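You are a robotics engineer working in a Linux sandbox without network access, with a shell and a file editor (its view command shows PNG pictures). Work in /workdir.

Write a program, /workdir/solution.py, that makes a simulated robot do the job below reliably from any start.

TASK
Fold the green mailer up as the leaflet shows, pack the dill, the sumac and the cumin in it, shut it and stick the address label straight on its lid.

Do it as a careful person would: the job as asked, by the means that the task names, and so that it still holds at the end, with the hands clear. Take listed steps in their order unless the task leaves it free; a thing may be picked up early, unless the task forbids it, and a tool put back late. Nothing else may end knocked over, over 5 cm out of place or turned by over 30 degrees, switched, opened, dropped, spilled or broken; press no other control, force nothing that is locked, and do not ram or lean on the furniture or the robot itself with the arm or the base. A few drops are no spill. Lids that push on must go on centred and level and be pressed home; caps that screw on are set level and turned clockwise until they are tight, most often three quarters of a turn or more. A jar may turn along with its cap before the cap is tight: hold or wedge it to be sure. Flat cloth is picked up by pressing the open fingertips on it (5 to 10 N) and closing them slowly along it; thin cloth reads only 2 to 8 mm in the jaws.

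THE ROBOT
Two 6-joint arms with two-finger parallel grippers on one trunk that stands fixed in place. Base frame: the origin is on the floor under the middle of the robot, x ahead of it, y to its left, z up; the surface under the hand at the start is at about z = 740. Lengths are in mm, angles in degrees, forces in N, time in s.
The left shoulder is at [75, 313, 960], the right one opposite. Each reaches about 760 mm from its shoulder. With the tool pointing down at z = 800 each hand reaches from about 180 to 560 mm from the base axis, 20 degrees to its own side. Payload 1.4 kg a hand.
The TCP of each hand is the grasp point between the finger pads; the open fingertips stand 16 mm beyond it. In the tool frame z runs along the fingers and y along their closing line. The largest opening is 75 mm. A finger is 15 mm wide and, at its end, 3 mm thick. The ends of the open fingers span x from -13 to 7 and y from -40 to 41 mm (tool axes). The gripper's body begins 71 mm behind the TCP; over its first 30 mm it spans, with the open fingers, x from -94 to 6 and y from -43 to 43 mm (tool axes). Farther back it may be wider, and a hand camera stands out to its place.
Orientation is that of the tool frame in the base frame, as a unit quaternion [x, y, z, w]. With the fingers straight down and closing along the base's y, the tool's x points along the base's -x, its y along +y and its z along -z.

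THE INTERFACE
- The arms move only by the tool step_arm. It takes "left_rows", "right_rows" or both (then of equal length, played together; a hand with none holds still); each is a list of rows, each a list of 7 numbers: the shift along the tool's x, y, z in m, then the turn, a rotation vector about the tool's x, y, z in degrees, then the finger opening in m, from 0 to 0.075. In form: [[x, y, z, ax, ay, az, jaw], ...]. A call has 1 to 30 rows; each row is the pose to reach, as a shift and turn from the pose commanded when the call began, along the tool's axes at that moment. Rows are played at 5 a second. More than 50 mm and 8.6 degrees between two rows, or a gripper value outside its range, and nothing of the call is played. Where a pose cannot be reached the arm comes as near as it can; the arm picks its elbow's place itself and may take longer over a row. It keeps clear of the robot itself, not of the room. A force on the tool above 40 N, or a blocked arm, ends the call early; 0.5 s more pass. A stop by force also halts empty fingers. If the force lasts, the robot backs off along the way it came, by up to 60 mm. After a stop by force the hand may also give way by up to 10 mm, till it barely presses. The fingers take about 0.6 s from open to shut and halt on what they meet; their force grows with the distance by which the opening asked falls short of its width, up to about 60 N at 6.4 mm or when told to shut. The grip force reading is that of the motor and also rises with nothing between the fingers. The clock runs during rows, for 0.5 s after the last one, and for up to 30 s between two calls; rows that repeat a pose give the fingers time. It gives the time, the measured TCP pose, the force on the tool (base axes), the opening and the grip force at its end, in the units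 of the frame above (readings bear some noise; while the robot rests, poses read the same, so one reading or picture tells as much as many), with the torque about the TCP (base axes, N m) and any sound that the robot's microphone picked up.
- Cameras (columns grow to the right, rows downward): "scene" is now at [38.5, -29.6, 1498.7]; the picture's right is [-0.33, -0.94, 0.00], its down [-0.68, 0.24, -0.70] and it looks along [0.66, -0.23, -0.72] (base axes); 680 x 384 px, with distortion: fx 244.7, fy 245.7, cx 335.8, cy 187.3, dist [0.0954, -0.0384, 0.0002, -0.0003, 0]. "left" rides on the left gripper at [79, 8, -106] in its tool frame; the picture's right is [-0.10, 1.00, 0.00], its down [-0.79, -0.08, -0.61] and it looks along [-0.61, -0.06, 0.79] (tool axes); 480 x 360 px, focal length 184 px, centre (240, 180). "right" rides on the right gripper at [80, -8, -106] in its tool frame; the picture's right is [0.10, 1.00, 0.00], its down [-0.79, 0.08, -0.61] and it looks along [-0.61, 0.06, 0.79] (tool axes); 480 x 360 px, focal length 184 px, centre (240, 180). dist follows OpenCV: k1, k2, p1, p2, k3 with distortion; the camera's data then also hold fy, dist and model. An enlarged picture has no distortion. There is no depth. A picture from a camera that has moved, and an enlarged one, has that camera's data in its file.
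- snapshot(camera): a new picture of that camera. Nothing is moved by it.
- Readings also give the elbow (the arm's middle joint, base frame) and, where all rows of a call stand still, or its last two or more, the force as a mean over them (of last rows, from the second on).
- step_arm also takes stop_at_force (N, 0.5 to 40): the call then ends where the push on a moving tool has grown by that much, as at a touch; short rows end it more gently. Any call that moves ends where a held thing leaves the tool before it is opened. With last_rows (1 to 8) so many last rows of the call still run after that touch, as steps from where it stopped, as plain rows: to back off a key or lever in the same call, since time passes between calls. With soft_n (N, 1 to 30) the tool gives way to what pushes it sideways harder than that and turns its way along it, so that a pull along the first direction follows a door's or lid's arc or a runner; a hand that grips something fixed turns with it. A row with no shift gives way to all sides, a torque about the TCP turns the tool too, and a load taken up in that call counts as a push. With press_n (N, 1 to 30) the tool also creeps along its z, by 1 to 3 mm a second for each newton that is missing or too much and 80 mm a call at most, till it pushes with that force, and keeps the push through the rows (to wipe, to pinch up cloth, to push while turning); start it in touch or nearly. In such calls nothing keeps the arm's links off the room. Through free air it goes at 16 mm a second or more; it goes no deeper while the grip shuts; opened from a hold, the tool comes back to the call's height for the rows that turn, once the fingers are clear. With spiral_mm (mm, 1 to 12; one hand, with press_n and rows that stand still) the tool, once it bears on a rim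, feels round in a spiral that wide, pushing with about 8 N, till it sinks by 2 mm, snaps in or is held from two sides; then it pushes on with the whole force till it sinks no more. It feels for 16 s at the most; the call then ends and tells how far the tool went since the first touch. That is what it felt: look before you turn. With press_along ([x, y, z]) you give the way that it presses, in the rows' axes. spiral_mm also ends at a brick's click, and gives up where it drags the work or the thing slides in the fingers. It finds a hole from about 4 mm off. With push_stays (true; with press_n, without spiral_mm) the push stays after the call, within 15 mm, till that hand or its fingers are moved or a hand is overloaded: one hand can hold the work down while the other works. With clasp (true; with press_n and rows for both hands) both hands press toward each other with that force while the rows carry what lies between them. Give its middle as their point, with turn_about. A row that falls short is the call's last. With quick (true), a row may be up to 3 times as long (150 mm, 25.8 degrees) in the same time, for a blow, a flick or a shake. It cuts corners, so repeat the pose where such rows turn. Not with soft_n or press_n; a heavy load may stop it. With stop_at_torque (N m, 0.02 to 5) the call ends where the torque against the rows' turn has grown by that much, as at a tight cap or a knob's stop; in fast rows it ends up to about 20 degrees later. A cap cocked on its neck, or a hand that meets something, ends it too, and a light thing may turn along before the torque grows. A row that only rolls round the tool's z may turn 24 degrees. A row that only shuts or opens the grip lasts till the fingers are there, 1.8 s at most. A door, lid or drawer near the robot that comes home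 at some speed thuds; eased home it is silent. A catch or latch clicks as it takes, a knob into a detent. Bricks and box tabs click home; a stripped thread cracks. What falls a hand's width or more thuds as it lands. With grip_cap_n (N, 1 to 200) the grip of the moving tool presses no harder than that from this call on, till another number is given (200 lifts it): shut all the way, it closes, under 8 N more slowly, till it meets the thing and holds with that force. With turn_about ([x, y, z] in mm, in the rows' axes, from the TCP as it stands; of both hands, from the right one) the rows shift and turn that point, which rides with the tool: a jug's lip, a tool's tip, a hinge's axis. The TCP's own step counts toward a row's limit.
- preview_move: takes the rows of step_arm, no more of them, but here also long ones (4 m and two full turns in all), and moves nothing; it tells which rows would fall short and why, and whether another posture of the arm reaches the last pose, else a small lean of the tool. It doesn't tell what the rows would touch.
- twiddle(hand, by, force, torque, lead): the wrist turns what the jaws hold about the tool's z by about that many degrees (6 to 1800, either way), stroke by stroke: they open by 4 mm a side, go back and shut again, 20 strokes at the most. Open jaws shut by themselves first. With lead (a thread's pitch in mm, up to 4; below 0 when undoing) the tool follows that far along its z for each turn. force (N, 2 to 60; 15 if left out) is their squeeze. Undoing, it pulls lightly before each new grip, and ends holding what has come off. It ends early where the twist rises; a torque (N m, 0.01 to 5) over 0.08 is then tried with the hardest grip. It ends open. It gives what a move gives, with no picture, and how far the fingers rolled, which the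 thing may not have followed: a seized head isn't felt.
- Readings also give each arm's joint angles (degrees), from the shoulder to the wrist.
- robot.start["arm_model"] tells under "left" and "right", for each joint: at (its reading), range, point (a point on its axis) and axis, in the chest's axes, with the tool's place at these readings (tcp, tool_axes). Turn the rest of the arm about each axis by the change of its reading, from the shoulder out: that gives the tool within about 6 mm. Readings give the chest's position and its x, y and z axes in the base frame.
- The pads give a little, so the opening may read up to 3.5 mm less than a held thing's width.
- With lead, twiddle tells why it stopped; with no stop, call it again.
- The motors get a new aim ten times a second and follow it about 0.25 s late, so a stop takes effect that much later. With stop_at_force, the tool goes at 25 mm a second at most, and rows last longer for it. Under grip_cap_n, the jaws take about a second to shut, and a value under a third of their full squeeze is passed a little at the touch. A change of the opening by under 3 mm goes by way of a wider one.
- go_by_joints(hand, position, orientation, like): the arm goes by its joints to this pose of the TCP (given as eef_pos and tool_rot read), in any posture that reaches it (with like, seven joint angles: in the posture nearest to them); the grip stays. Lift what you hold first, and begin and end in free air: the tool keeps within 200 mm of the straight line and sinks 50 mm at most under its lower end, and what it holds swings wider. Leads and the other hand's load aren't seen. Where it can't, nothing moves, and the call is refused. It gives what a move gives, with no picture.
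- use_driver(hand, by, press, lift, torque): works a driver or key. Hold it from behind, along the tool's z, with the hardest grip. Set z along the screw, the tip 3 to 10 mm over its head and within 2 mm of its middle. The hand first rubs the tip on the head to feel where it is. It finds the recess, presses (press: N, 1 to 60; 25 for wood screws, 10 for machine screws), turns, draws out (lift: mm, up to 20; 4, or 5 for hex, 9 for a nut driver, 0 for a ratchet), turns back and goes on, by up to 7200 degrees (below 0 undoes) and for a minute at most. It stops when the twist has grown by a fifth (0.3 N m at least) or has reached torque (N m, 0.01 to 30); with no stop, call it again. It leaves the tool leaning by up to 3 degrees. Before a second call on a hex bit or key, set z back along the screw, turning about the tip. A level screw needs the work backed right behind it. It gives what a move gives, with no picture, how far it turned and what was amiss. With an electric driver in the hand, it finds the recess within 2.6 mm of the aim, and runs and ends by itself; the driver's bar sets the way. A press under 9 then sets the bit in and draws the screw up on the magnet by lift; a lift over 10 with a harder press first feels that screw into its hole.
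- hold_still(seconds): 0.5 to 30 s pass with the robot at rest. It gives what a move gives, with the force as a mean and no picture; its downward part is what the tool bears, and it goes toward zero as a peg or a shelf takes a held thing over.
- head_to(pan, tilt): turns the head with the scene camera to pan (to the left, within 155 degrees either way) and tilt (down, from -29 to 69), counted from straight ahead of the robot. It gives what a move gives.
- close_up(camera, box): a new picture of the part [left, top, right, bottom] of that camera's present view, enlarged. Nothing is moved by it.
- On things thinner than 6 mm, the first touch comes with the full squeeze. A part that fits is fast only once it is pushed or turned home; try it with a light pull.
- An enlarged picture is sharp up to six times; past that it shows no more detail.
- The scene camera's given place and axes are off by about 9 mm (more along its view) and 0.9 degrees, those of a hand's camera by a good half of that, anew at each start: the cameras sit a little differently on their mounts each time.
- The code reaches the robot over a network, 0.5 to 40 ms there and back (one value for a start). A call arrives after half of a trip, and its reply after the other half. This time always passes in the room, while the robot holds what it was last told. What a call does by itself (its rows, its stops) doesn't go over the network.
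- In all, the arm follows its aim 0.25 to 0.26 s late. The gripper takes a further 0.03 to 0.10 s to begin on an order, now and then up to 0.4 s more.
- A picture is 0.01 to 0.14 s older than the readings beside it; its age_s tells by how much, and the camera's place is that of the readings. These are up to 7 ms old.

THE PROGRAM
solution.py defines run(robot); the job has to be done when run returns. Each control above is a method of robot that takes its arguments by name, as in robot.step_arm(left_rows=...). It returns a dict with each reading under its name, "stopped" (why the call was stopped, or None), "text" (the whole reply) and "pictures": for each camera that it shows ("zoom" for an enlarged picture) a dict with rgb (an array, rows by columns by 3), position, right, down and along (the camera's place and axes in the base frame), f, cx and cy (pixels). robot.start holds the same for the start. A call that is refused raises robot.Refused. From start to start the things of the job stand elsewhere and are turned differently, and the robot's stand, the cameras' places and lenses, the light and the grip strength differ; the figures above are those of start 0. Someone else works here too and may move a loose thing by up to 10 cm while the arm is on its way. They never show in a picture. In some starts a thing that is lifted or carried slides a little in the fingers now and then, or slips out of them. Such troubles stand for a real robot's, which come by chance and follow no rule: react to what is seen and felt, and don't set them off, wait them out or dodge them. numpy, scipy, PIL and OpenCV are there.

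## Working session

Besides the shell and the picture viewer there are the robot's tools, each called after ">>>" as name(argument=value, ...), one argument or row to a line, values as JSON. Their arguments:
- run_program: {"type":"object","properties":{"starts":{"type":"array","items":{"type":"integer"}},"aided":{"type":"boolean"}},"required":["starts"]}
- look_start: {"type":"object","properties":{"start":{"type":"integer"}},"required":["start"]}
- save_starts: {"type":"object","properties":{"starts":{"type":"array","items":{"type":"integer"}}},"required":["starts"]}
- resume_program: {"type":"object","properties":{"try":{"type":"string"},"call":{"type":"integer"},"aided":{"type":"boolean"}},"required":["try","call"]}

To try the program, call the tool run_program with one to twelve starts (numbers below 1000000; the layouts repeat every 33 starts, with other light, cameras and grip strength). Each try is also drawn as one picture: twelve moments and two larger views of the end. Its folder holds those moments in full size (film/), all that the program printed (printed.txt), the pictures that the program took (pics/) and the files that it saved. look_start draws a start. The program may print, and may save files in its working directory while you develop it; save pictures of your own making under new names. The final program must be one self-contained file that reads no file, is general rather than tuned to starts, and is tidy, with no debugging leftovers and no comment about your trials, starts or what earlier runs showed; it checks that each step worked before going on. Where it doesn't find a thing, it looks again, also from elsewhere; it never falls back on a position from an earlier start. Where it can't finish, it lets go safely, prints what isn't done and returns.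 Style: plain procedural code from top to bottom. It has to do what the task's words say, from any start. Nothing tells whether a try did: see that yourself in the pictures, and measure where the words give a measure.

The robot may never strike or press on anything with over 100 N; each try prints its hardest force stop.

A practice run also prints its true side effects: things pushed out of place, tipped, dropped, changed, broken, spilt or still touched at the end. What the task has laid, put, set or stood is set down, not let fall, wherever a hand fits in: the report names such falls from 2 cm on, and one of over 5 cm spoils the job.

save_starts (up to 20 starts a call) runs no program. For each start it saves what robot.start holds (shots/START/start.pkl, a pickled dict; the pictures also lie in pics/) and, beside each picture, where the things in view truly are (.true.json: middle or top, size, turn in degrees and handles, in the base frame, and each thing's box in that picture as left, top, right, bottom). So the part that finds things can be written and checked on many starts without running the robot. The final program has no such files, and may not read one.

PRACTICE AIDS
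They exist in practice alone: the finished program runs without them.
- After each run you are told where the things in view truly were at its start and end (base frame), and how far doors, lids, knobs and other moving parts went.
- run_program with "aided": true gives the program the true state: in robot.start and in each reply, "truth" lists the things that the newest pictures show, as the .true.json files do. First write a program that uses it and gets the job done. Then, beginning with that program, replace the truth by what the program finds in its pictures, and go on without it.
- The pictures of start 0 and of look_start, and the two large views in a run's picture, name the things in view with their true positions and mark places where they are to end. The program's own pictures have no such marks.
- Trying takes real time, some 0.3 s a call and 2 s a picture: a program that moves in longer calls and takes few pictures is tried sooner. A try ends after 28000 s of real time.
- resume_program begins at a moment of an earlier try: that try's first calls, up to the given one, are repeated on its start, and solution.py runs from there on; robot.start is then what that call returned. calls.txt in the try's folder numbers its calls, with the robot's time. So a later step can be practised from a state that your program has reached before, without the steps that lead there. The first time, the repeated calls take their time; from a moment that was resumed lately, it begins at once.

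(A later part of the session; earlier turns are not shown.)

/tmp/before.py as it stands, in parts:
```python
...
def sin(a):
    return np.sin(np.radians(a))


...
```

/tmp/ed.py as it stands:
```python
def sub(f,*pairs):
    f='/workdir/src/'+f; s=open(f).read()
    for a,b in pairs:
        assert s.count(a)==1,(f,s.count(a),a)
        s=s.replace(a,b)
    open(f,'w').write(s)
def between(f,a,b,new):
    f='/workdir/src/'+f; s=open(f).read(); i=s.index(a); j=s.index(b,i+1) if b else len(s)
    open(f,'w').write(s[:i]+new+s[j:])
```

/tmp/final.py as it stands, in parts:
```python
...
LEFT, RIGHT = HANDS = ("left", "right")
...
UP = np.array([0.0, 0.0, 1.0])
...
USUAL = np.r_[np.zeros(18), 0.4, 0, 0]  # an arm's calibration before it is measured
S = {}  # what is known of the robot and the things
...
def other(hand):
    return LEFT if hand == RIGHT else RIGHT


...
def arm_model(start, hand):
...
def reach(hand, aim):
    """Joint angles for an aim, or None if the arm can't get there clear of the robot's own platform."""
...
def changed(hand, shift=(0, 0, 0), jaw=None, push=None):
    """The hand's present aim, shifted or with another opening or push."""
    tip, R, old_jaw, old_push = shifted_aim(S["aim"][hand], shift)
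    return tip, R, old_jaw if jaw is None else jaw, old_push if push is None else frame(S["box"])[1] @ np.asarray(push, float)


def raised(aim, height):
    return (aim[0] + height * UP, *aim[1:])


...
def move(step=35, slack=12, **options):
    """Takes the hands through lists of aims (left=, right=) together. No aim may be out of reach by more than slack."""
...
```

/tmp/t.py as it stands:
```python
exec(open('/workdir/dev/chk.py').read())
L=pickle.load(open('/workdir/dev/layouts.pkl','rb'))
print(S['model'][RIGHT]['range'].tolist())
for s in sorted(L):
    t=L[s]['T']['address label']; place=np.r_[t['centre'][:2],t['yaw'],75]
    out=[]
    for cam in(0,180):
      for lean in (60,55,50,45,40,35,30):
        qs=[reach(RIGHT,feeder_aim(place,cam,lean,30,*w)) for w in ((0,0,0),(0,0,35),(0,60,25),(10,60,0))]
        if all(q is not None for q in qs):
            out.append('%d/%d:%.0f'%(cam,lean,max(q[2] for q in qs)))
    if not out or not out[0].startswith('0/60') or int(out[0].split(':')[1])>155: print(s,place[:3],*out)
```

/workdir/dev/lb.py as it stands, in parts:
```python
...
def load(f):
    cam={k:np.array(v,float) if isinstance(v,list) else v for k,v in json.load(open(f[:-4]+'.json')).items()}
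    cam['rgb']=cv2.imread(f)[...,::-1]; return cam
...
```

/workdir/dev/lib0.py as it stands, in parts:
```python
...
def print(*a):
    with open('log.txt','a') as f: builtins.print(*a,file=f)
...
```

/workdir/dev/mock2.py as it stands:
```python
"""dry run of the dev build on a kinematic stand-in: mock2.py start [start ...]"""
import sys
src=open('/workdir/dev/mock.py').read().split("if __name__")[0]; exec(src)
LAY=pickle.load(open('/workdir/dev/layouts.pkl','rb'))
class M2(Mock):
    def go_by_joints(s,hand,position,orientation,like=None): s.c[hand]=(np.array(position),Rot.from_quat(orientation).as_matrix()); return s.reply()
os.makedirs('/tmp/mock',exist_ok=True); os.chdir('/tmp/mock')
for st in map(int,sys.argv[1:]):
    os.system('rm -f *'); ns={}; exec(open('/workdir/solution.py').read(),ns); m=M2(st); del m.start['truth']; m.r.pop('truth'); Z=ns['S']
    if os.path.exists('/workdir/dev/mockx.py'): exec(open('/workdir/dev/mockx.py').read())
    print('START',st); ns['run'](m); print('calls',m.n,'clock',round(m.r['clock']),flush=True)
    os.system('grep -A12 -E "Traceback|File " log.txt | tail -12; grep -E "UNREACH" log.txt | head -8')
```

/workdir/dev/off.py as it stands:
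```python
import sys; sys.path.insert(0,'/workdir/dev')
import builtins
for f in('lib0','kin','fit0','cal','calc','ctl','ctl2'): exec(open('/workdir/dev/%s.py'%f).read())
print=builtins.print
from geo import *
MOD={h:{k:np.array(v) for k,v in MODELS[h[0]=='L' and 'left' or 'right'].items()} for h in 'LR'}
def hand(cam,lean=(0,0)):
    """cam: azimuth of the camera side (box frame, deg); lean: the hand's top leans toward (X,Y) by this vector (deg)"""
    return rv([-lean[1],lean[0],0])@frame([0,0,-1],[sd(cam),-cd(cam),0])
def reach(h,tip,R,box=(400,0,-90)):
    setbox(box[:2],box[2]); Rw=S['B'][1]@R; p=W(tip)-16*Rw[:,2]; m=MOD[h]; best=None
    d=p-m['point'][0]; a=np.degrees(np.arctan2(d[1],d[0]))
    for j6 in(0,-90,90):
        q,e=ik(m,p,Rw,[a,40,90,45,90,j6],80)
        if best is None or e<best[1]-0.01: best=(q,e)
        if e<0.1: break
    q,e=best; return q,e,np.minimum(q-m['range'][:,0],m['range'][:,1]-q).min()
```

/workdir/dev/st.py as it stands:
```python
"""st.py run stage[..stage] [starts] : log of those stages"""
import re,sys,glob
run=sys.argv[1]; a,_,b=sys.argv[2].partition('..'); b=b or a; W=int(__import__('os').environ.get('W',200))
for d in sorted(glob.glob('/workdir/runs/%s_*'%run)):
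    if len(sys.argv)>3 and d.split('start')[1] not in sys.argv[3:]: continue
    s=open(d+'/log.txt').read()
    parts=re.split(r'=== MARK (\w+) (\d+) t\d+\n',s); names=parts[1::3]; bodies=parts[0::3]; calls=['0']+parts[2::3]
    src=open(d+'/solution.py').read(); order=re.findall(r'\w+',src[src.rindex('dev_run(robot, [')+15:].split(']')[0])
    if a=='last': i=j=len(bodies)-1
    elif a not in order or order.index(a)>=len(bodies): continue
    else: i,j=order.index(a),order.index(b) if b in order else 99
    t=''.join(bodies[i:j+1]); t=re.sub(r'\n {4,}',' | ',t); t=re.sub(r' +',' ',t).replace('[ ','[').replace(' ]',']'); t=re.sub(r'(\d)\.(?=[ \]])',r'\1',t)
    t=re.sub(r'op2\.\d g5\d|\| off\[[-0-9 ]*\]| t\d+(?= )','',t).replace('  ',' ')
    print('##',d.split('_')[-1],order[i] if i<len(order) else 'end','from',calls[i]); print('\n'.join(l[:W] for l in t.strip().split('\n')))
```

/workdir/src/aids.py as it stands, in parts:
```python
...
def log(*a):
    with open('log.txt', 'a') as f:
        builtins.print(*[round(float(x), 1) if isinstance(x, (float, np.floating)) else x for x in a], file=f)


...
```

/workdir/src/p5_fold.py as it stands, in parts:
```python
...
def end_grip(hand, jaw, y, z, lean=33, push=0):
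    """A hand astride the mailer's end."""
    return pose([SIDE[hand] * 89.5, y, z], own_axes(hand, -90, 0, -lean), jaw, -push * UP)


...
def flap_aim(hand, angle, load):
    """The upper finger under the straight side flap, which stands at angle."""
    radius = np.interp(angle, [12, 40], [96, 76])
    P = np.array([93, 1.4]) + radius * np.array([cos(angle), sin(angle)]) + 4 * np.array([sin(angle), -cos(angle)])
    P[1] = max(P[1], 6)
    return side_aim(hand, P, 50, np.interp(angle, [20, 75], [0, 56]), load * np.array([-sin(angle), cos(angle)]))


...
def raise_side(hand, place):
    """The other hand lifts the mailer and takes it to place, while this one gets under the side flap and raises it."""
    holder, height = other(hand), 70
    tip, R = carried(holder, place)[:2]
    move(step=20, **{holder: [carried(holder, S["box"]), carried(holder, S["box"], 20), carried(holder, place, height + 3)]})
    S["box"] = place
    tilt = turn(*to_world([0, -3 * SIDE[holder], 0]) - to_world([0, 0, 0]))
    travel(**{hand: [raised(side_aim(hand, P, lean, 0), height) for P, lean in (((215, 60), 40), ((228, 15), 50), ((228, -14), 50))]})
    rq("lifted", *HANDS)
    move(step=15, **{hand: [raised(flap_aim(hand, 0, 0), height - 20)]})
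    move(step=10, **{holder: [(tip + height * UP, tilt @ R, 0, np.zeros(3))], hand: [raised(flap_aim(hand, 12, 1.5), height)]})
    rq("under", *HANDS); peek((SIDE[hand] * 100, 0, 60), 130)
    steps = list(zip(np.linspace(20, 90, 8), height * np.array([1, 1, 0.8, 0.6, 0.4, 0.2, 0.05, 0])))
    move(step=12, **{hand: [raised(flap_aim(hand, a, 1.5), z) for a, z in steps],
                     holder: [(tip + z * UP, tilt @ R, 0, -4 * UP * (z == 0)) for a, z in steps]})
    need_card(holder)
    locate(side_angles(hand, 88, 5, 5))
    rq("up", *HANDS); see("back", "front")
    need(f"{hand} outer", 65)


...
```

```bash
cd /workdir && cp backup/final079.py solution.py; W=220 python3 dev/st.py 081 left_side; grep -n -i "cal" runs/081_start400/log.txt | head
```

```text
## start348 left_side from 230
#236 one R[89 23 28] e[0 0 0] F[0 1 1] op3.0 g8 | fw=88
#238 drawn R[88 20 17] e[-1 1 1] F[2 -1 4] op2.9 g4 | rbe=90
#239 astride R[90 5 13] e[0 0 0] F[0 -1 3] op34.0 g0 | rbe=89
#240 both R[88 6 12] e[-1 1 -1] F[0 0 1] op2.8 g8 | rbe=91 rfe=91
#241 drawn R[90 4 5] e[1 1 0] F[1 -1 12] op3.1 g5 | rbe=89 rfe=90 | look#243 123/4 back:86/70
#247 held R[90 4 6] e[1 1 0] F[1 -2 4] | bw=87
#251 lifted L[-228 -16 56] e[0 -4 0] F[0 1 0] R[94 -2 78] e[5 -5 -1] F[0 0 -2] | box[380 -25 -86] off[3 -7 0] z71 tilt1
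#253 under L[-188 -13 87] e[-1 -1 0] F[0 2 -3] R[91 -1 74] e[2 -4 -2] F[3 -3 0] | low=15 lwt=8 liw=7 off[1 -5 0] z65 tilt3 z65 tilt3
#256 up L[-113 -9 58] e[3 0 2] F[-3 -3 2] op55.6 g0 R[88 3 6] e[0 0 0] F[4 -3 10] | rbe=92 rfe=92 low=88 lwt=6 liw=4 box[384 -22 -85] off[-1 -2 0] 
#260 rolled L[-76 -5 11] e[2 0 1] F[-2 -2 3] op36.9 g1 R[89 5 6] e[1 1 0] F[-1 3 1] | low=90 lwt=99 lbe=90 liw=49
#263 low L[-81 -5 8] e[-1 -1 -2] F[4 2 -2] op36.0 g1 | lfe=90 low=89 liw=56
 #265 TEXT stopped in row 9 (left hand): the held thing left the tool; the commanded pose is now the measured one
 #265 STOPPED stopped in row 9 (left hand): the held thing left the tool; the commanded pose is now the measured one
#266 pinched L[-91 -6 9] e[-2 -1 -1] F[4 1 -1] op9.4 g2 | lwt=75 liw=106
#268 press L[-91 -6 6] e[-1 -1 0] F[1 -2 13] op9.4 g2 | lwt=78 liw=103
#270 press L[-91 -7 5] e[-2 -2 0] F[2 -3 19] op9.4 g2 | rfe=90 off[0 -2 -1] 
#272 open L[-98 -4 6] e[-9 1 1] F[-3 -4 13] op29.6 g0 | lwt=80 liw=100
 #277 TEXT heard: click
#278 top L[-86 -4 56] e[2 1 -2] F[-3 -2 16] | lwt=95 liw=84
## start400 left_side from 203
#209 one R[90 24 27] e[0 1 -1] F[0 1 2] op3.1 g8 | fw=88
#211 drawn R[90 21 17] e[0 2 1] F[1 -2 6] op2.9 g5 | rbe=90 off[-2 0 0]
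#214 astride R[90 5 13] e[0 0 0] F[-2 4 -2] op33.9 g0 
#215 both R[88 5 14] e[-2 0 1] F[0 1 0] op2.8 g8 | rfe=92 rbe=92 off[-2 0 0]
#216 drawn R[90 2 6] e[1 -1 1] F[1 -2 8] op2.8 g4 | rfe=89 rbe=89 off[-2 0 0] | look#218 123/5 back:87/70
#222 held R[91 2 7] e[2 0 1] F[0 0 6] | bw=87 off[-2 1 0] 
#226 lifted L[-228 -17 55] e[0 -5 -1] F[2 0 2] R[95 -3 78] e[5 -5 -1] F[-1 1 -3] | box[377 19 -85] off[2 -6 0] z70 tilt2
#228 under L[-188 -14 86] e[-1 -2 -1] F[-2 1 -3] R[93 -4 74] e[4 -6 -2] F[4 -3 0] | rbe=90 low=16 lwt=9 liw=8 off[2 -5 0] z64 tilt4 z64 tilt4
#231 up L[-111 -9 59] e[3 -1 3] F[-1 -1 3] op56.5 g0 R[89 1 6] e[-2 -1 0] F[2 0 8] | rfe=91 low=90 lbe=90 lwt=6 liw=5 box[382 24 -84]
#235 rolled L[-77 -6 10] e[1 -2 0] F[-1 -1 2] op37.2 g1 R[90 2 7] e[-1 0 1] F[-3 4 1] | lwt=98 liw=49 off[-2 0 -1] 
#237 low L[-79 -7 9] e[1 -2 0] F[-1 -1 2] op36.3 g0 | lfe=91 low=89 liw=51 off[-2 0 0] 
 #239 TEXT stopped in row 8 (left hand): the held thing left the tool; the commanded pose is now the measured one
 #239 STOPPED stopped in row 8 (left hand): the held thing left the tool; the commanded pose is now the measured one
 #240 TEXT heard: click
#240 pinched L[-90 -8 9] e[-1 -3 -1] F[-3 -3 1] op8.9 g26 | lfe=90 lwt=81 liw=99 off[-2 -1 0]
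#242 open L[-90 -9 8] e[-2 -4 -2] F[0 -1 1] op29.9 g0
9:=== MARK calibrate_arms 66 t78
```

```bash
cd /workdir && for r in runs/07[4-8]*; do [ -f $r/log.txt ] && awk -v r=${r#runs/} '/MARK right_ears/{f=1} /MARK left_side/{f=0} f&&/ under /{getline a; print r, a}' $r/log.txt; done | cut -c1-150 | tail -50
```

```text
075_start265     look#230 173/21 left inner=5 left top=4 left outer=88
075_start266     look#234 183/1 left outer=90 left inner=5 left top=4
075_start268     look#220 188/7 left outer=86 left inner=5 left top=6
075_start269     look#230 190/14 left top=7 left inner=4 left outer=89
075_start270     look#230 185/11 left top=4 left outer=86 left inner=6 box[378 54 -89]
075_start273     look#228 147/22 left outer=88 left top=4 left inner=3
075_start274     look#228 180/1 left inner=5 left top=5 left outer=90
075_start276     look#241 148/36 left outer=91 left inner=5 left top=4
075_start277     look#249 171/18 left outer=88 left top=7 left inner=3
075_start278     look#221 191/4 left inner=3 left outer=90 left top=5
075_start282     look#253 156/19 left outer=89 left top=5 left inner=5
```

```bash
cd /workdir && python3 - <<'E'
import cv2,numpy as np
d='runs/080_start400/pics/'
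L=[]
for n in ('321','328','348','392','399','458','480','526'):
    im=cv2.imread(d+n+'_zoom.png'); c=im[110:340,90:320]
    c=cv2.resize(c,(380,380),interpolation=cv2.INTER_CUBIC); c=np.clip((c/255.)**0.65*255,0,255).astype(np.uint8); cv2.putText(c,n,(3,16),0,.6,(0,255,255),1); L.append(c)
cv2.imwrite('/tmp/a.png',np.vstack([np.hstack(L[:4]),np.hstack(L[4:])]))
import glob,os
calls=[l.split() for l in open('runs/080_start400/calls.txt')]
pics=sorted(glob.glob(d+'*_zoom.png')); cu=[c for c in calls if c[-1]=='close_up']; m={c[0]:os.path.basename(p)[:3] for c,p in zip(cu[len(cu)-len(pics):],pics)}
t=0;out=[]
for c in calls:
    if not c[0].isdigit(): continue
    if int(c[0])>275: out.append(('\n[%s #%s t%s]'%(m.get(c[0]),c[0],c[1]) if c[-1]=='close_up' else '%s%.1f'%({'step_arm':'','hold_still':'H','go_by_joints':'J'}.get(c[-1],c[-1]),float(c[1])-t)))
    t=float(c[1])
print(' '.join(out))
E
ls runs/080_start400/film; grep -l "upright" runs/0[67]*/log.txt | tail -20
```

```text
[317 #276 t486.7] 1.8 1.9 1.8 
[321 #280 t492.2] 1.9 5.0 1.1 1.4 3.8 
[328 #286 t505.4] 9.0 1.2 1.4 2.2 0.7 1.7 0.9 1.6 1.7 1.2 0.7 2.0 H1.5 1.6 1.9 1.4 J0.7 2.1 
[348 #305 t538.9] 2.0 1.2 3.4 2.7 0.8 1.2 2.2 1.1 1.0 1.7 1.8 1.1 0.8 0.7 2.0 H1.5 1.5 1.8 1.3 2.0 
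[370 #326 t570.7] 1.8 1.1 3.4 3.3 0.7 1.3 0.7 2.7 1.1 1.0 1.9 1.8 1.1 0.9 1.9 H1.6 1.5 1.8 1.5 2.0 
[392 #347 t603.8] 3.7 3.8 J0.7 2.8 3.9 J0.8 
[399 #354 t619.5] 4.1 
[401 #356 t623.6] 2.3 0.7 0.8 0.7 2.5 
[408 #362 t630.7] 2.9 3.0 
[411 #365 t636.6] 5.8 0.7 0.7 0.8 3.9 1.8 H2.6 1.7 0.9 3.4 1.4 
[424 #377 t660.4] 1.9 3.5 3.7 J0.9 3.3 J0.7 3.8 J0.7 
[433 #386 t679.0] 7.3 
[435 #388 t686.4] 2.3 0.8 0.7 2.7 
[440 #393 t693.0] 4.5 
[443 #395 t697.6] 1.3 3.0 
[446 #398 t701.9] 2.6 3.4 1.3 H2.5 1.8 2.9 2.2 
[454 #406 t718.6] 4.8 2.0 1.7 
[458 #410 t727.2] 7.2 1.2 3.4 3.2 0.8 1.2 0.8 2.3 1.7 1.5 1.7 1.8 1.1 0.8 1.9 H1.5 1.6 1.9 1.4 2.0 
[480 #431 t766.2] 2.7 1.4 0.7 3.4 2.9 0.8 1.2 0.8 2.1 0.8 1.1 0.9 1.6 1.8 1.1 0.8 2.0 H1.5 1.7 1.9 1.6 J0.7 2.0 
[505 #455 t801.7] 3.5 1.1 3.4 2.8 0.7 1.3 2.1 1.4 0.9 1.6 1.7 1.2 0.7 1.9 H1.6 1.5 1.4 1.3 2.0 
[526 #475 t833.8] 3.8 3.8 J0.7 2.8 3.8 J0.8 J0.7 J0.8
00_0s.png
01_7s.png
02_47s.png
03_87s.png
04_131s.png
05_184s.png
06_271s.png
07_382s.png
08_533s.png
09_626s.png
10_734s.png
11_851s.png
runs/070_start214/log.txt
runs/070_start215/log.txt
runs/070_start217/log.txt
runs/070_start218/log.txt
runs/070_start219/log.txt
runs/070_start221/log.txt
runs/070_start223/log.txt
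runs/070_start224/log.txt
runs/070_start226/log.txt
runs/070_start227/log.txt
```

View /workdir/runs/080_start400/film.png

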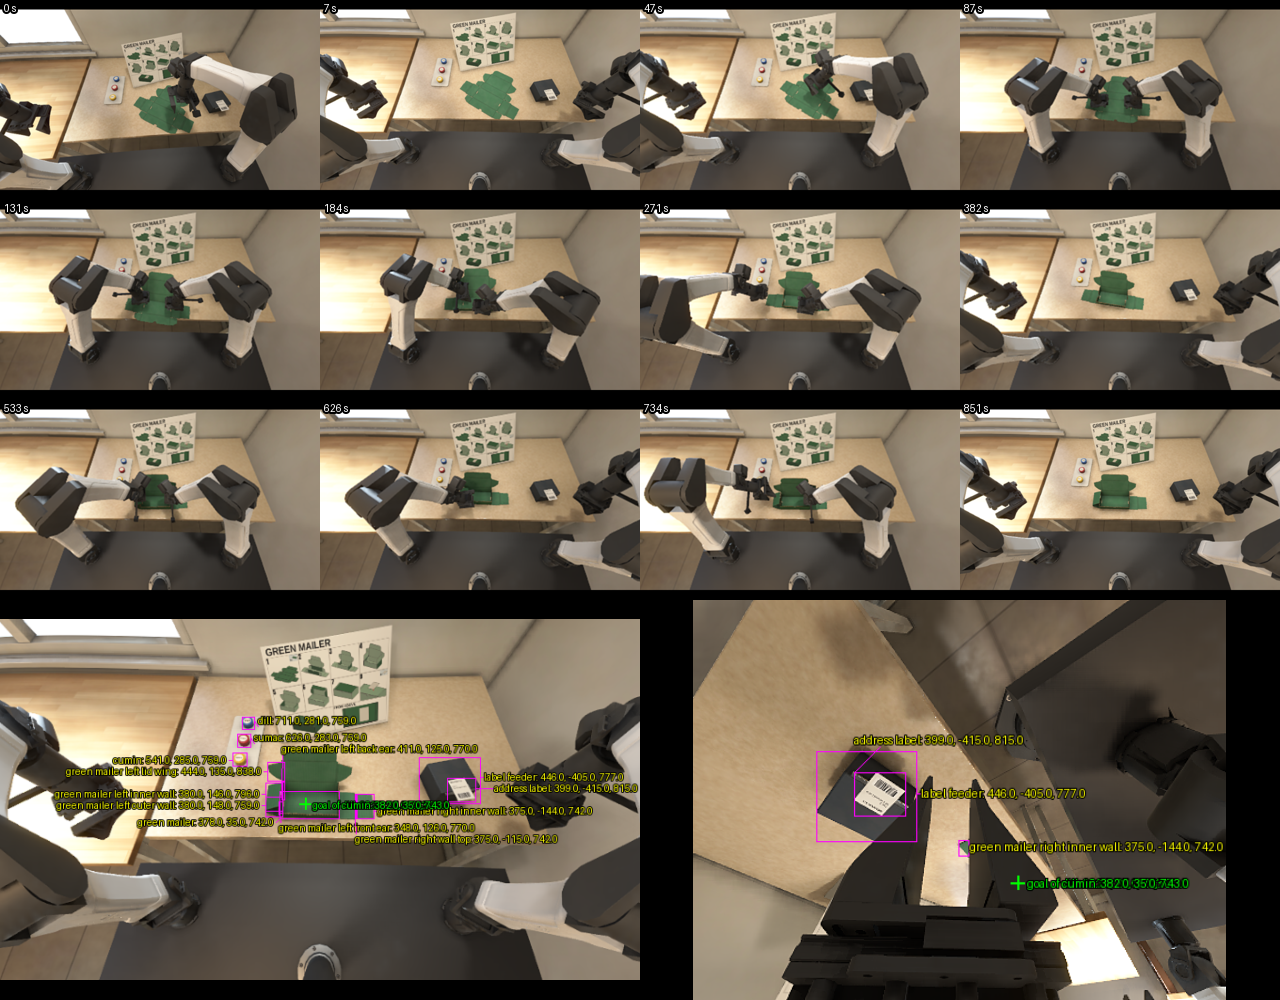

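View /tmp/a.png

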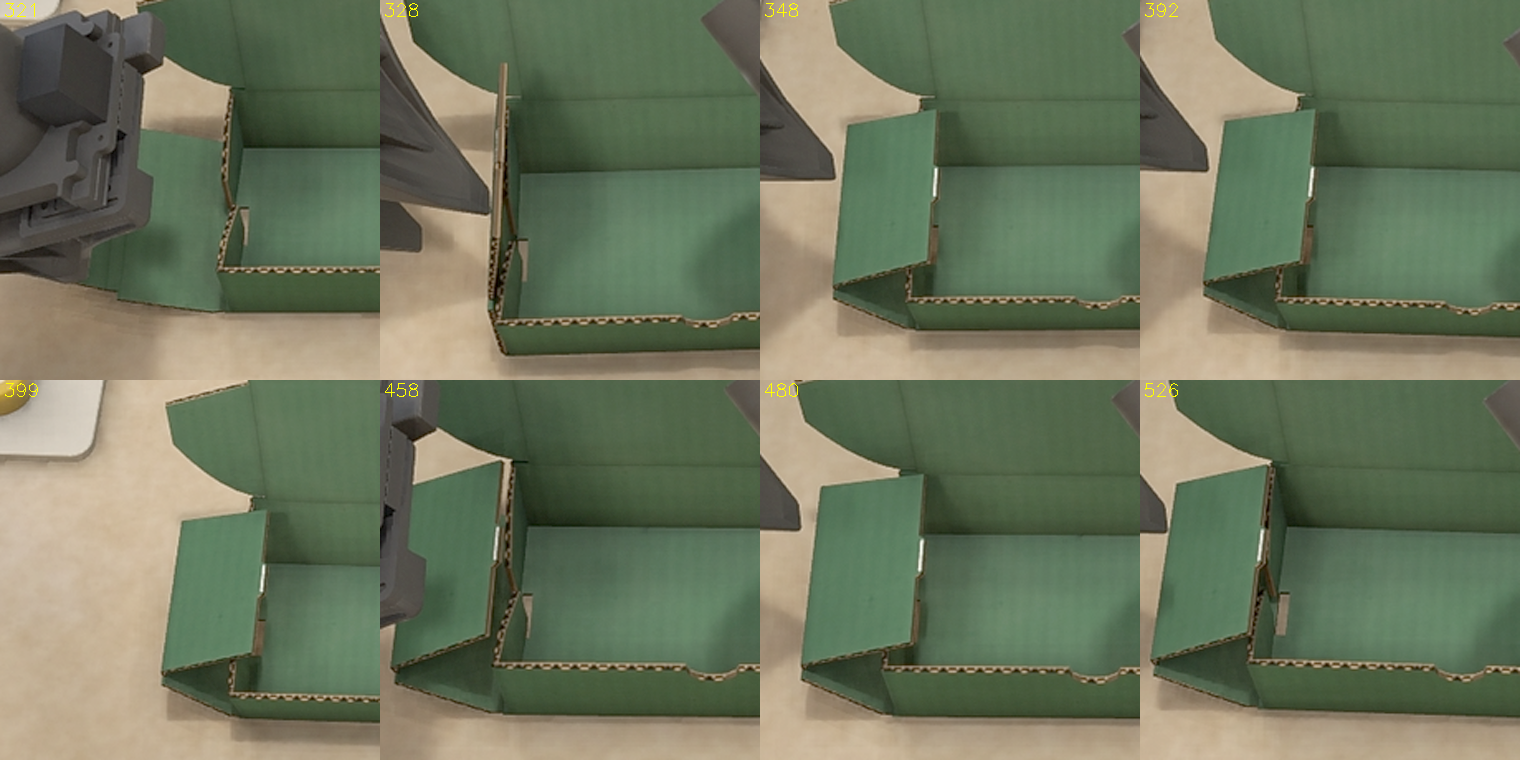

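```bash
cd /workdir; python3 - <<'E'
import glob,re,collections
C=collections.Counter(); rows=[]
for f in sorted(glob.glob('runs/0[78]*/log.txt')+glob.glob('runs/06[5-9]*/log.txt')):
    L=open(f).read().split('\n'); cur=None
    for i,l in enumerate(L):
        m=re.match(r'#\d+ t\d+ (\w+) (.*)',l)
        if 'heard: click' in l and cur is not None and 'click' not in cur: cur['click']='next'
        if not m: continue
        tag=m[1]
        if tag=='rolled': cur={'f':f[5:17]}; rows.append(cur)
        if cur is None: continue
        if tag in('rolled','low','pinched','press','open','top'):
            if cur.get('click')=='next': cur['click']=tag
            cur.setdefault(tag,m[2])
        else: cur=None
for r in rows:
    if 'pinched' not in r: continue
    C[r['pinched'][0],r.get('click')]+=1
print(C)
for r in rows:
    if 'pinched' in r and r.get('click') in (None,'top','next'): print(r['f'],r.get('click'),'|',r['pinched'],'|',r.get('press'),'|',r.get('top'))
E
```

```text
Counter({('L', 'press'): 56, ('R', 'press'): 44, ('R', 'pinched'): 13, ('L', None): 9, ('L', 'top'): 9, ('R', None): 8, ('R', 'top'): 5, ('L', 'pinched'): 2, ('R', 'open'): 1})
067_start134 None | L[-79 -5 10] e[10 0 0] F[-1 -7 11] r[-1 -2 -3] op50.9 g48 | None | L[-92 -19 52] e[-3 -14 -6] F[-6 0 -7] r[-6 3 0] op50.8 g47
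067_start134 None | L[-81 -6 9] e[8 -1 -1] F[1 1 2] r[-1 -3 -2] op49.1 g56 | None | L[-92 -15 54] e[-4 -10 -4] F[-4 1 -7] r[-5 3 1] op49.1 g54
067_start134 None | L[-72 2 13] e[17 7 3] F[2 -10 25] r[4 -7 -3] op45.7 g55 | None | L[-92 -15 51] e[-3 -10 -7] F[-5 -1 -8] r[-4 3 1] op44.7 g51
067_start144 top | L[-89 -7 8] e[0 -2 -2] F[0 0 -2] op9.3 g4 | L[-89 -8 6] e[0 -3 0] F[-2 -6 26] op9.3 g4 | L[-86 -4 57] e[3 1 -1] F[-1 1 11]
069_start166 None | R[90 -7 9] e[1 -2 -1] F[0 0 0] op8.7 g24 | R[91 -7 6] e[1 -2 0] F[-2 -1 9] op8.6 g27 | R[85 -4 56] e[-4 1 -2] F[0 0 14]
069_start171 None | R[88 -6 9] e[-1 -1 -1] F[0 1 1] op9.3 g7 | R[91 -5 7] e[2 0 1] F[3 -3 12] r[2 1 0] op9.1 g7 | R[88 -4 57] e[0 1 -1] F[0 -2 17]
069_start171 None | R[89 -7 9] e[0 -2 -1] F[2 -2 2] op10.0 g1 | R[91 -7 7] e[1 -2 1] F[4 -5 14] op9.9 g1 | R[86 -4 56] e[-2 1 -2] F[1 -3 21]
069_start173 top | L[-89 -6 9] e[0 -1 -1] F[-2 -2 0] op10.4 g5 | L[-91 -6 6] e[-2 -1 0] F[1 -2 9] op9.4 g1 | L[-87 -5 56] e[2 0 -2] F[0 1 16]
069_start173 top | R[90 -7 9] e[1 -2 -1] F[2 -2 1] op9.3 g8 | R[91 -7 6] e[1 -2 0] F[1 -2 10] op9.4 g9 | R[85 -5 55] e[-3 0 -3] F[2 -1 15]
069_start179 top | L[-89 -6 9] e[0 -1 -1] F[-2 -2 1] op9.8 g0 | L[-95 -7 6] e[-6 -2 0] F[-1 -2 14] op23.8 g0 | L[-85 -5 56] e[3 0 -2] F[-2 -2 13]
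069_start179 top | R[88 -1 9] e[-1 4 -1] F[-2 3 4] r[4 1 -1] op9.4 g7 | R[89 -2 5] e[0 3 -1] F[0 2 10] r[4 1 -1] op9.5 g8 | R[86 -6 55] e[-3 -1 -3] F[2 -3 16]
069_start180 None | L[-88 -7 9] e[1 -2 -1] F[-1 -2 2] op9.2 g7 | L[-90 -7 6] e[-1 -2 0] F[-2 -3 13] op9.2 g8 | L[-87 -7 55] e[1 -2 -3] F[-2 -1 14]
069_start185 None | R[91 -6 8] e[2 -1 -2] F[2 -2 1] op9.7 g6 | R[91 -6 5] e[2 -1 -1] F[0 -3 10] op9.4 g5 | R[83 -4 57] e[-5 1 -1] F[0 0 15]
070_start214 None | L[-91 -4 9] e[3 1 -1] F[0 -1 0] op18.8 g0 | None | L[-87 -13 50] e[2 -8 -8] F[2 0 4] r[-2 0 0]
070_start215 None | R[90 -6 9] e[-4 -1 -1] F[0 -3 2] op18.8 g1 | None | R[85 -4 56] e[-3 1 -2] F[-1 0 15]
070_start215 top | R[89 -7 9] e[0 -2 -1] F[2 -2 1] op9.0 g8 | R[89 -8 6] e[1 -3 0] F[3 -3 10] op9.1 g8 | R[85 -4 56] e[-3 1 -2] F[-1 0 15]
070_start217 None | R[89 -7 9] e[-5 -2 -1] F[1 -2 1] op17.4 g4 | None | R[87 -6 56] e[-2 -1 -2] F[2 -2 16]
070_start217 top | R[90 -7 9] e[1 -2 -1] F[3 -4 0] op8.2 g60 | R[91 -9 5] e[2 -4 -1] F[-1 -2 13] op9.2 g4 | R[87 -5 56] e[-1 0 -2] F[0 -1 15]
070_start218 None | L[-88 -6 10] e[6 -1 0] F[1 1 1] op19.4 g5 | None | L[-88 -5 56] e[1 0 -2] F[1 0 12]
070_start219 None | R[90 -7 9] e[-4 -2 -1] F[0 0 0] op19.2 g1 | None | R[86 -13 48] e[-3 -8 -10] F[-2 1 4] r[-3 0 0]
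070_start221 None | L[-90 -6 10] e[4 -1 0] F[2 1 1] op19.3 g2 | None | L[-87 -7 54] e[1 -2 -4] F[0 0 13]
070_start223 top | L[-91 -5 12] e[3 0 2] F[0 0 0] op19.9 g5 | None | L[-89 -17 50] e[0 -12 -8] F[0 1 3] r[-3 0 0]
070_start224 None | L[-90 -6 10] e[4 -1 0] F[0 -1 -1] op19.6 g5 | None | L[-90 -17 50] e[-2 -12 -8] F[1 0 2] r[-3 0 0]
070_start226 None | R[88 -6 11] e[-6 -1 1] F[-1 1 1] r[2 2 0] op19.8 g6 | None | R[86 -5 56] e[-2 0 -2] F[1 -2 12]
070_start227 None | L[-91 -5 10] e[3 0 0] F[-2 -3 0] op19.2 g1 | None | L[-88 -15 47] e[1 -10 -11] F[2 1 3] r[-3 0 0]
070_start227 top | L[-87 -6 9] e[2 -1 -1] F[-3 -2 1] op9.2 g11 | L[-90 -6 7] e[-1 -1 1] F[-2 -5 13] op9.3 g11 | L[-85 -5 55] e[3 0 -3] F[0 0 14]
075_start269 top | L[-90 -6 9] e[-1 -1 -1] F[0 0 0] op8.9 g21 | L[-91 -6 6] e[-2 -1 0] F[0 -2 12] op8.9 g20 | L[-86 -4 56] e[2 1 -2] F[0 1 15]
075_start276 top | L[-90 -7 9] e[-1 -2 -1] F[-1 0 -1] op8.8 g22 | L[-91 -8 6] e[-2 -3 0] F[0 -3 14] op8.8 g26 | L[-88 -4 57] e[1 1 -1] F[0 2 12]
075_start276 top | R[90 -7 7] e[1 -2 -3] F[3 -2 2] r[3 0 -1] op9.5 g5 | R[92 -6 5] e[2 -1 -1] F[-1 -2 13] r[3 0 -1] op9.6 g6 | R[85 -5 55] e[-4 0 -3] F[0 1 14] r[2 0 -1]
075_start282 top | L[-90 -5 9] e[-1 0 -1] F[0 0 0] op8.9 g3 | L[-91 -6 6] e[-1 -1 0] F[0 -4 14] op8.9 g3 | L[-84 -6 55] e[4 -1 -3] F[2 3 11]
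081_start348 top | L[-91 -6 9] e[-2 -1 -1] F[4 1 -1] op9.4 g2 | L[-91 -6 6] e[-1 -1 0] F[1 -2 13] op9.4 g2 | L[-86 -4 56] e[2 1 -2] F[-3 -2 16]
```

```bash
cd /workdir; grep -H "outer crease stands" runs/0[678]*/printed.txt | cut -c1-140; python3 - <<'E'
import glob,re,numpy as np
rows={'L':[],'R':[]}
for f in sorted(glob.glob('runs/0[78]*/log.txt')+glob.glob('runs/06[5-9]*/log.txt')):
    L=open(f).read().split('\n')
    for i,l in enumerate(L):
        m=re.match(r'#\d+ t\d+ lifted L\[(\S+) (\S+) (\S+)\].* R\[(\S+) (\S+) (\S+)\]',l)
        z=m and re.search(r'z(\d+) tilt(\d+)',L[i+1])
        if z:
            v=list(map(float,m.groups())); side='L' if v[0]<-200 else 'R'
            rows[side].append((v[2] if side=='L' else v[5],float(z[1]),float(z[2])))
for s,r in rows.items():
    r=np.array(r); print(s,len(r),'finger z',r[:,0].min(),r[:,0].max(),'middle z',np.unique(r[:,1],return_counts=True),'tilt',np.unique(r[:,2],return_counts=True))
    print('  least room if all tilt is droop',np.sort(np.round(r[:,1]-202*np.sin(np.radians(r[:,2]))-r[:,0]-2))[:20])
E
cat dev/mk.sh; sed -n 1,60p dev/mock.py 2>/dev/null | cut -c1-200
```

```text
runs/065_start61/printed.txt:Trouble in left_side: the left outer crease stands at only -1 degrees.
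runs/065_start61/printed.txt:Trouble in left_side: the left outer crease stands at only -1 degrees.
runs/067_start134/printed.txt:Trouble in left_side: the left outer crease stands at only -0 degrees.
runs/069_start180/printed.txt:Trouble in right_side: the right outer crease stands at only 0 degrees.
runs/069_start185/printed.txt:Trouble in right_side: the right outer crease stands at only 0 degrees.
runs/079_start348/printed.txt:Trouble in left_side: the left outer crease stands at only 1 degrees.
runs/080_start400/printed.txt:Trouble in left_side: the left outer crease stands at only 0 degrees.
runs/080_start400/printed.txt:Trouble in left_side: the left outer crease stands at only 48 degrees.
runs/080_start400/printed.txt:Trouble in left_side: the left outer crease stands at only 36 degrees.
L 16 finger z 55.0 58.0 middle z (array([47., 60., 68., 69., 70., 71.]), array([1, 1, 4, 4, 2, 4])) tilt (array([ 1.,  2., 10., 31.]), array([ 3, 11,  1,  1]))
  least room if all tilt is droop [-116.  -33.    2.    3.    3.    3.    4.    5.    5.    5.    5.    6.
    6.    7.    8.    9.]
R 12 finger z 56.0 61.0 middle z (array([69., 70., 71., 72., 73.]), array([1, 3, 3, 3, 2])) tilt (array([1., 2.]), array([5, 7]))
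  least room if all tilt is droop [ 1.  2.  3.  3.  3.  5.  7.  8.  8.  8. 10. 11.]
#!/bin/bash
# mk.sh tag starts... : filtered dry run
t=$1; shift
sed "s#/tmp/mock'#/tmp/mock$t'#g" /workdir/dev/mock2.py > /tmp/mock2$t.py
python3 /tmp/mock2$t.py "$@" 2>&1 | grep -v -E "^  --|wrist wrist|put_label_on card|lower_lid card|press_label card|_wing card|^The mailer is" | cut -c1-150 | uniq > /tmp/m$t.txt
"""dry run of ../solution.py on a kinematic stand-in"""
import sys,pickle,json,runpy,os,copy
exec(open('/workdir/dev/off.py').read())
def segd(a,b,c,d):
    t=np.linspace(0,1,12)[:,None]; P=a+t*(b-a); e=d-c; s=np.clip((P-c)@e/(e@e+1e-9),0,1)[:,None]
    return np.linalg.norm(P-c-s*e,axis=1).min()
def caps(m,q):
    P,Q,p,ax=fk(m,q); w=P+Q@[-44,0,-110]
    return [('upper',p[1],p[2],40),('fore',p[2],p[3],38),('wrist',p[3],p[4],70),('yawm',p[4]-ax[4]*30,p[4]+ax[4]*80*np.sign((p[5]-p[4])@ax[4]),35),('roll',p[5],w,34),('camc',P+Q@[-20,0,-125],P+Q@[88,0
def armgap(ml,ql,mr,qr):
    return min((segd(a[1],a[2],b[1],b[2])-a[3]-b[3],a[0],b[0]) for a in caps(ml,ql) for b in caps(mr,qr))
def bodygap(m,q):
    out=[]
    for n,a,b,r in caps(m,q)[1:]:
        P=a+np.linspace(0,1,8)[:,None]*(b-a); out.append((np.linalg.norm(np.maximum(np.c_[P[:,0]-160,np.abs(P[:,1])-440,P[:,2]-880],0),axis=1).min()-r,n))
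    return min(out)
class Mock:
    class Refused(Exception): pass
    def __init__(s,st):
        s.start=pickle.load(open('/workdir/shots/%d/start.pkl'%st,'rb')); t=json.load(open('/workdir/shots/%d/pics/000_scene.true.json'%st))
        s.start['truth']=t; s.r={k:v for k,v in s.start.items() if k!='pictures'}; s.n=0
        s.m={h:arm_model(s.start,h) for h in HANDS}; s.q={h:np.array(s.start[h+'_joint angles'])[JI] for h in HANDS}
        s.c={h:(np.array(s.start[h+'_eef_pos']),Rot.from_quat(s.start[h+'_tool_rot']).as_matrix()) for h in HANDS}; s.j={h:75 for h in HANDS}
    def reply(s): return dict(copy.deepcopy(s.r),text='',stopped=None)
    def head_to(s,**k): return s.reply()
    def hold_still(s,seconds): s.r['clock']+=seconds; return s.reply()
    def snapshot(s,camera): return dict(pictures={camera:s.start['pictures'][camera]})
    def close_up(s,camera,box): return dict(pictures={'zoom':s.start['pictures'][camera]})
    def step_arm(s,left_rows=None,right_rows=None,**k):
        s.n+=1; rows={h:r for h,r in zip(HANDS,(left_rows,right_rows)) if r}; c0=dict(s.c); warn={}
        def w(key,v,txt):
            if key not in warn or v<warn[key][0]: warn[key]=(v,txt)
        n=len(list(rows.values())[0]); assert n<=30
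        for i in range(n):
            for h,r in rows.items():
                p,R=c0[h]; r=r[i]; p,R=p+R@np.array(r[:3])*1000,R@rv(r[3:6]); assert 0<=r[6]<=0.075,r
                qk=3 if k.get("quick") else 1; assert np.linalg.norm(p-s.c[h][0])<=50*qk and np.linalg.norm(rvec(R.T@s.c[h][1]))<=8.6*qk,('row too long',s.n,i)
                s.c[h]=(p,R); s.j[h]=r[6]*1000; s.q[h],e=ik(s.m[h],p,R,s.q[h])
                if e>1: w(h+'ik',-e,'%s ik %.1f q %s'%(h,e,s.q[h]))
                D=getattr(s,'free',None) and h in s.free and s.card(h,p,R,s.j[h])
                if D: w(h+'c',D[0],'card %s row %d/%d'%(D,i,n))
                o=s.obst(h,p,R,s.j[h],s.q[h])
                if o[0]<10: w(h+'o',o[0],'OBST %.0f %s %s row %d/%d'%(*o,i,n))
                g=bodygap(s.m[h],s.q[h])
                if g[0]<(-8 if g[1]=='wrist' else 10): w(h+'b',g[0],'%s body %.0f %s row %d'%(h,*g,i))
            g=armgap(s.m['left'],s.q['left'],s.m['right'],s.q['right'])
            if g[0]<(-15 if g[1]==g[2]=='wrist' else 5): w('a',g[0],'arms %.0f %s %s row %d'%(*g,i))
            D=[d for d in dists(None,{h[0].upper():(s.c[h][0]+16*s.c[h][1][:,2]-[0,0,740],s.c[h][1],s.j[h]) for h in HANDS},12) if not(d[2]=='table' and d[1][1:4] in('tip','fin'))]
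            if D: w('h',D[0][0],'hands %s row %d'%(D[0],i))
        for v in warn.values(): print('call',s.n,s.cur,v[1])
        for h in rows:
            q=s.q[h]; s.r[h+'_eef_pos']=s.c[h][0].tolist(); s.r[h+'_tool_rot']=Rot.from_matrix(s.c[h][1]).as_quat().tolist(); s.r[h+'_joint angles']=[q[0],q[1],0,*q[2:]]; s.r[h+'_opening']=s.j[h]
        s.r['clock']+=n*.2+.5
        return s.reply()
if __name__=='__main__':
    os.makedirs('/tmp/mock',exist_ok=True); os.chdir('/tmp/mock'); os.system('rm -f *')
    m=Mock(int(sys.argv[1])); runpy.run_path('/workdir/solution.py')['run'](m); print('calls',m.n,'clock',round(m.r['clock']))
    os.system('grep UNREACH log.txt | head -5')
```

```bash
cd /workdir && python3 - <<'E'
exec(open('dev/ed.py').read())
f='src/p5_fold.py'; s=open(f).read()
old='''    move(step=15, **{hand: [raised(flap_aim(hand, 0, 0), height - 20)]})
'''
new='''    move(step=15, **{holder: [changed(holder, droop * UP)], hand: [S["aim"][hand], raised(flap_aim(hand, 0, 0), height - 20)]})
'''
assert s.count(old)==1; s=s.replace(old,new)
old='    holder, height = other(hand), 70\n'; assert s.count(old)==1
s=s.replace(old,'    holder, height, droop = other(hand), 70, 16\n')
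open(f,'w').write(s)
E
python3 dev/build.py survey..right_side; (timeout 150 dev/mk.sh A 4 18 & timeout 150 dev/mk.sh B 0 25 & wait); grep -h -E "_side|Trouble|calls|Error" /tmp/mA.txt /tmp/mB.txt | head -40
python3 dev/final.py; diff solution.py backup/final079.py; python3 - <<'E'
import pickle,numpy as np,runpy
ns=runpy.run_path('/workdir/solution.py'); g=ns['reach'].__globals__; globals().update({k:v for k,v in g.items() if not k.startswith('__')})
st=pickle.load(open('/workdir/shots/0/start.pkl','rb'))
S['model']={h:arm_model(st,h) for h in HANDS}; S['cal']={h:USUAL.copy() for h in HANDS}
for h,a in((RIGHT,(0,3,6)),(LEFT,(0,-4,14))):
    for x in(365,380,400,430):
        out=[]
        for y in(-60,-20,30,90,145):
            S['box']=np.array([x,y,-90.])
            r=[reach(h,raised(end_grip(h,*a),z)) for z in(73,89)]
            out.append('/'.join('--' if q is None else '%.0f'%q[3] for q in r))
        print(h,x,out,S['model'][h]['range'][3])
E
```

```text
calls 144 clock 355
calls 142 clock 351
calls 144 clock 354
calls 144 clock 356
unused top: []
2256 lines; longest 135 ; over 140: 0
1538c1538
<     holder, height, droop = other(hand), 70, 16
---
>     holder, height = other(hand), 70
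1544c1544
<     move(step=15, **{holder: [changed(holder, droop * UP)], hand: [S["aim"][hand], raised(flap_aim(hand, 0, 0), height - 20)]})
---
>     move(step=15, **{hand: [raised(flap_aim(hand, 0, 0), height - 20)]})
right 365 ['8/12', '11/15', '16/19', '23/26', '31/34'] [-88.  88.]
right 380 ['8/12', '11/15', '16/19', '23/26', '31/34'] [-88.  88.]
right 400 ['8/12', '11/15', '16/20', '24/27', '32/35'] [-88.  88.]
right 430 ['9/13', '13/16', '18/21', '25/28', '34/36'] [-88.  88.]
left 365 ['21/24', '17/20', '12/16', '8/12', '6/10'] [-88.  88.]
left 380 ['21/24', '17/20', '12/16', '8/12', '5/10'] [-88.  88.]
left 400 ['21/25', '17/20', '12/16', '8/12', '6/10'] [-88.  88.]
left 430 ['22/26', '18/21', '13/17', '9/13', '7/10'] [-88.  88.]
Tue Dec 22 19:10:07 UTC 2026
```

```bash
cd /workdir && cp solution.py backup/final082.py && rm -rf backup/src082 && cp -r src backup/src082; ls runs | grep -E "start4[3-9][0-9]$"; ls shots | sort -n | tail -3
```

```text
31
32
275
```

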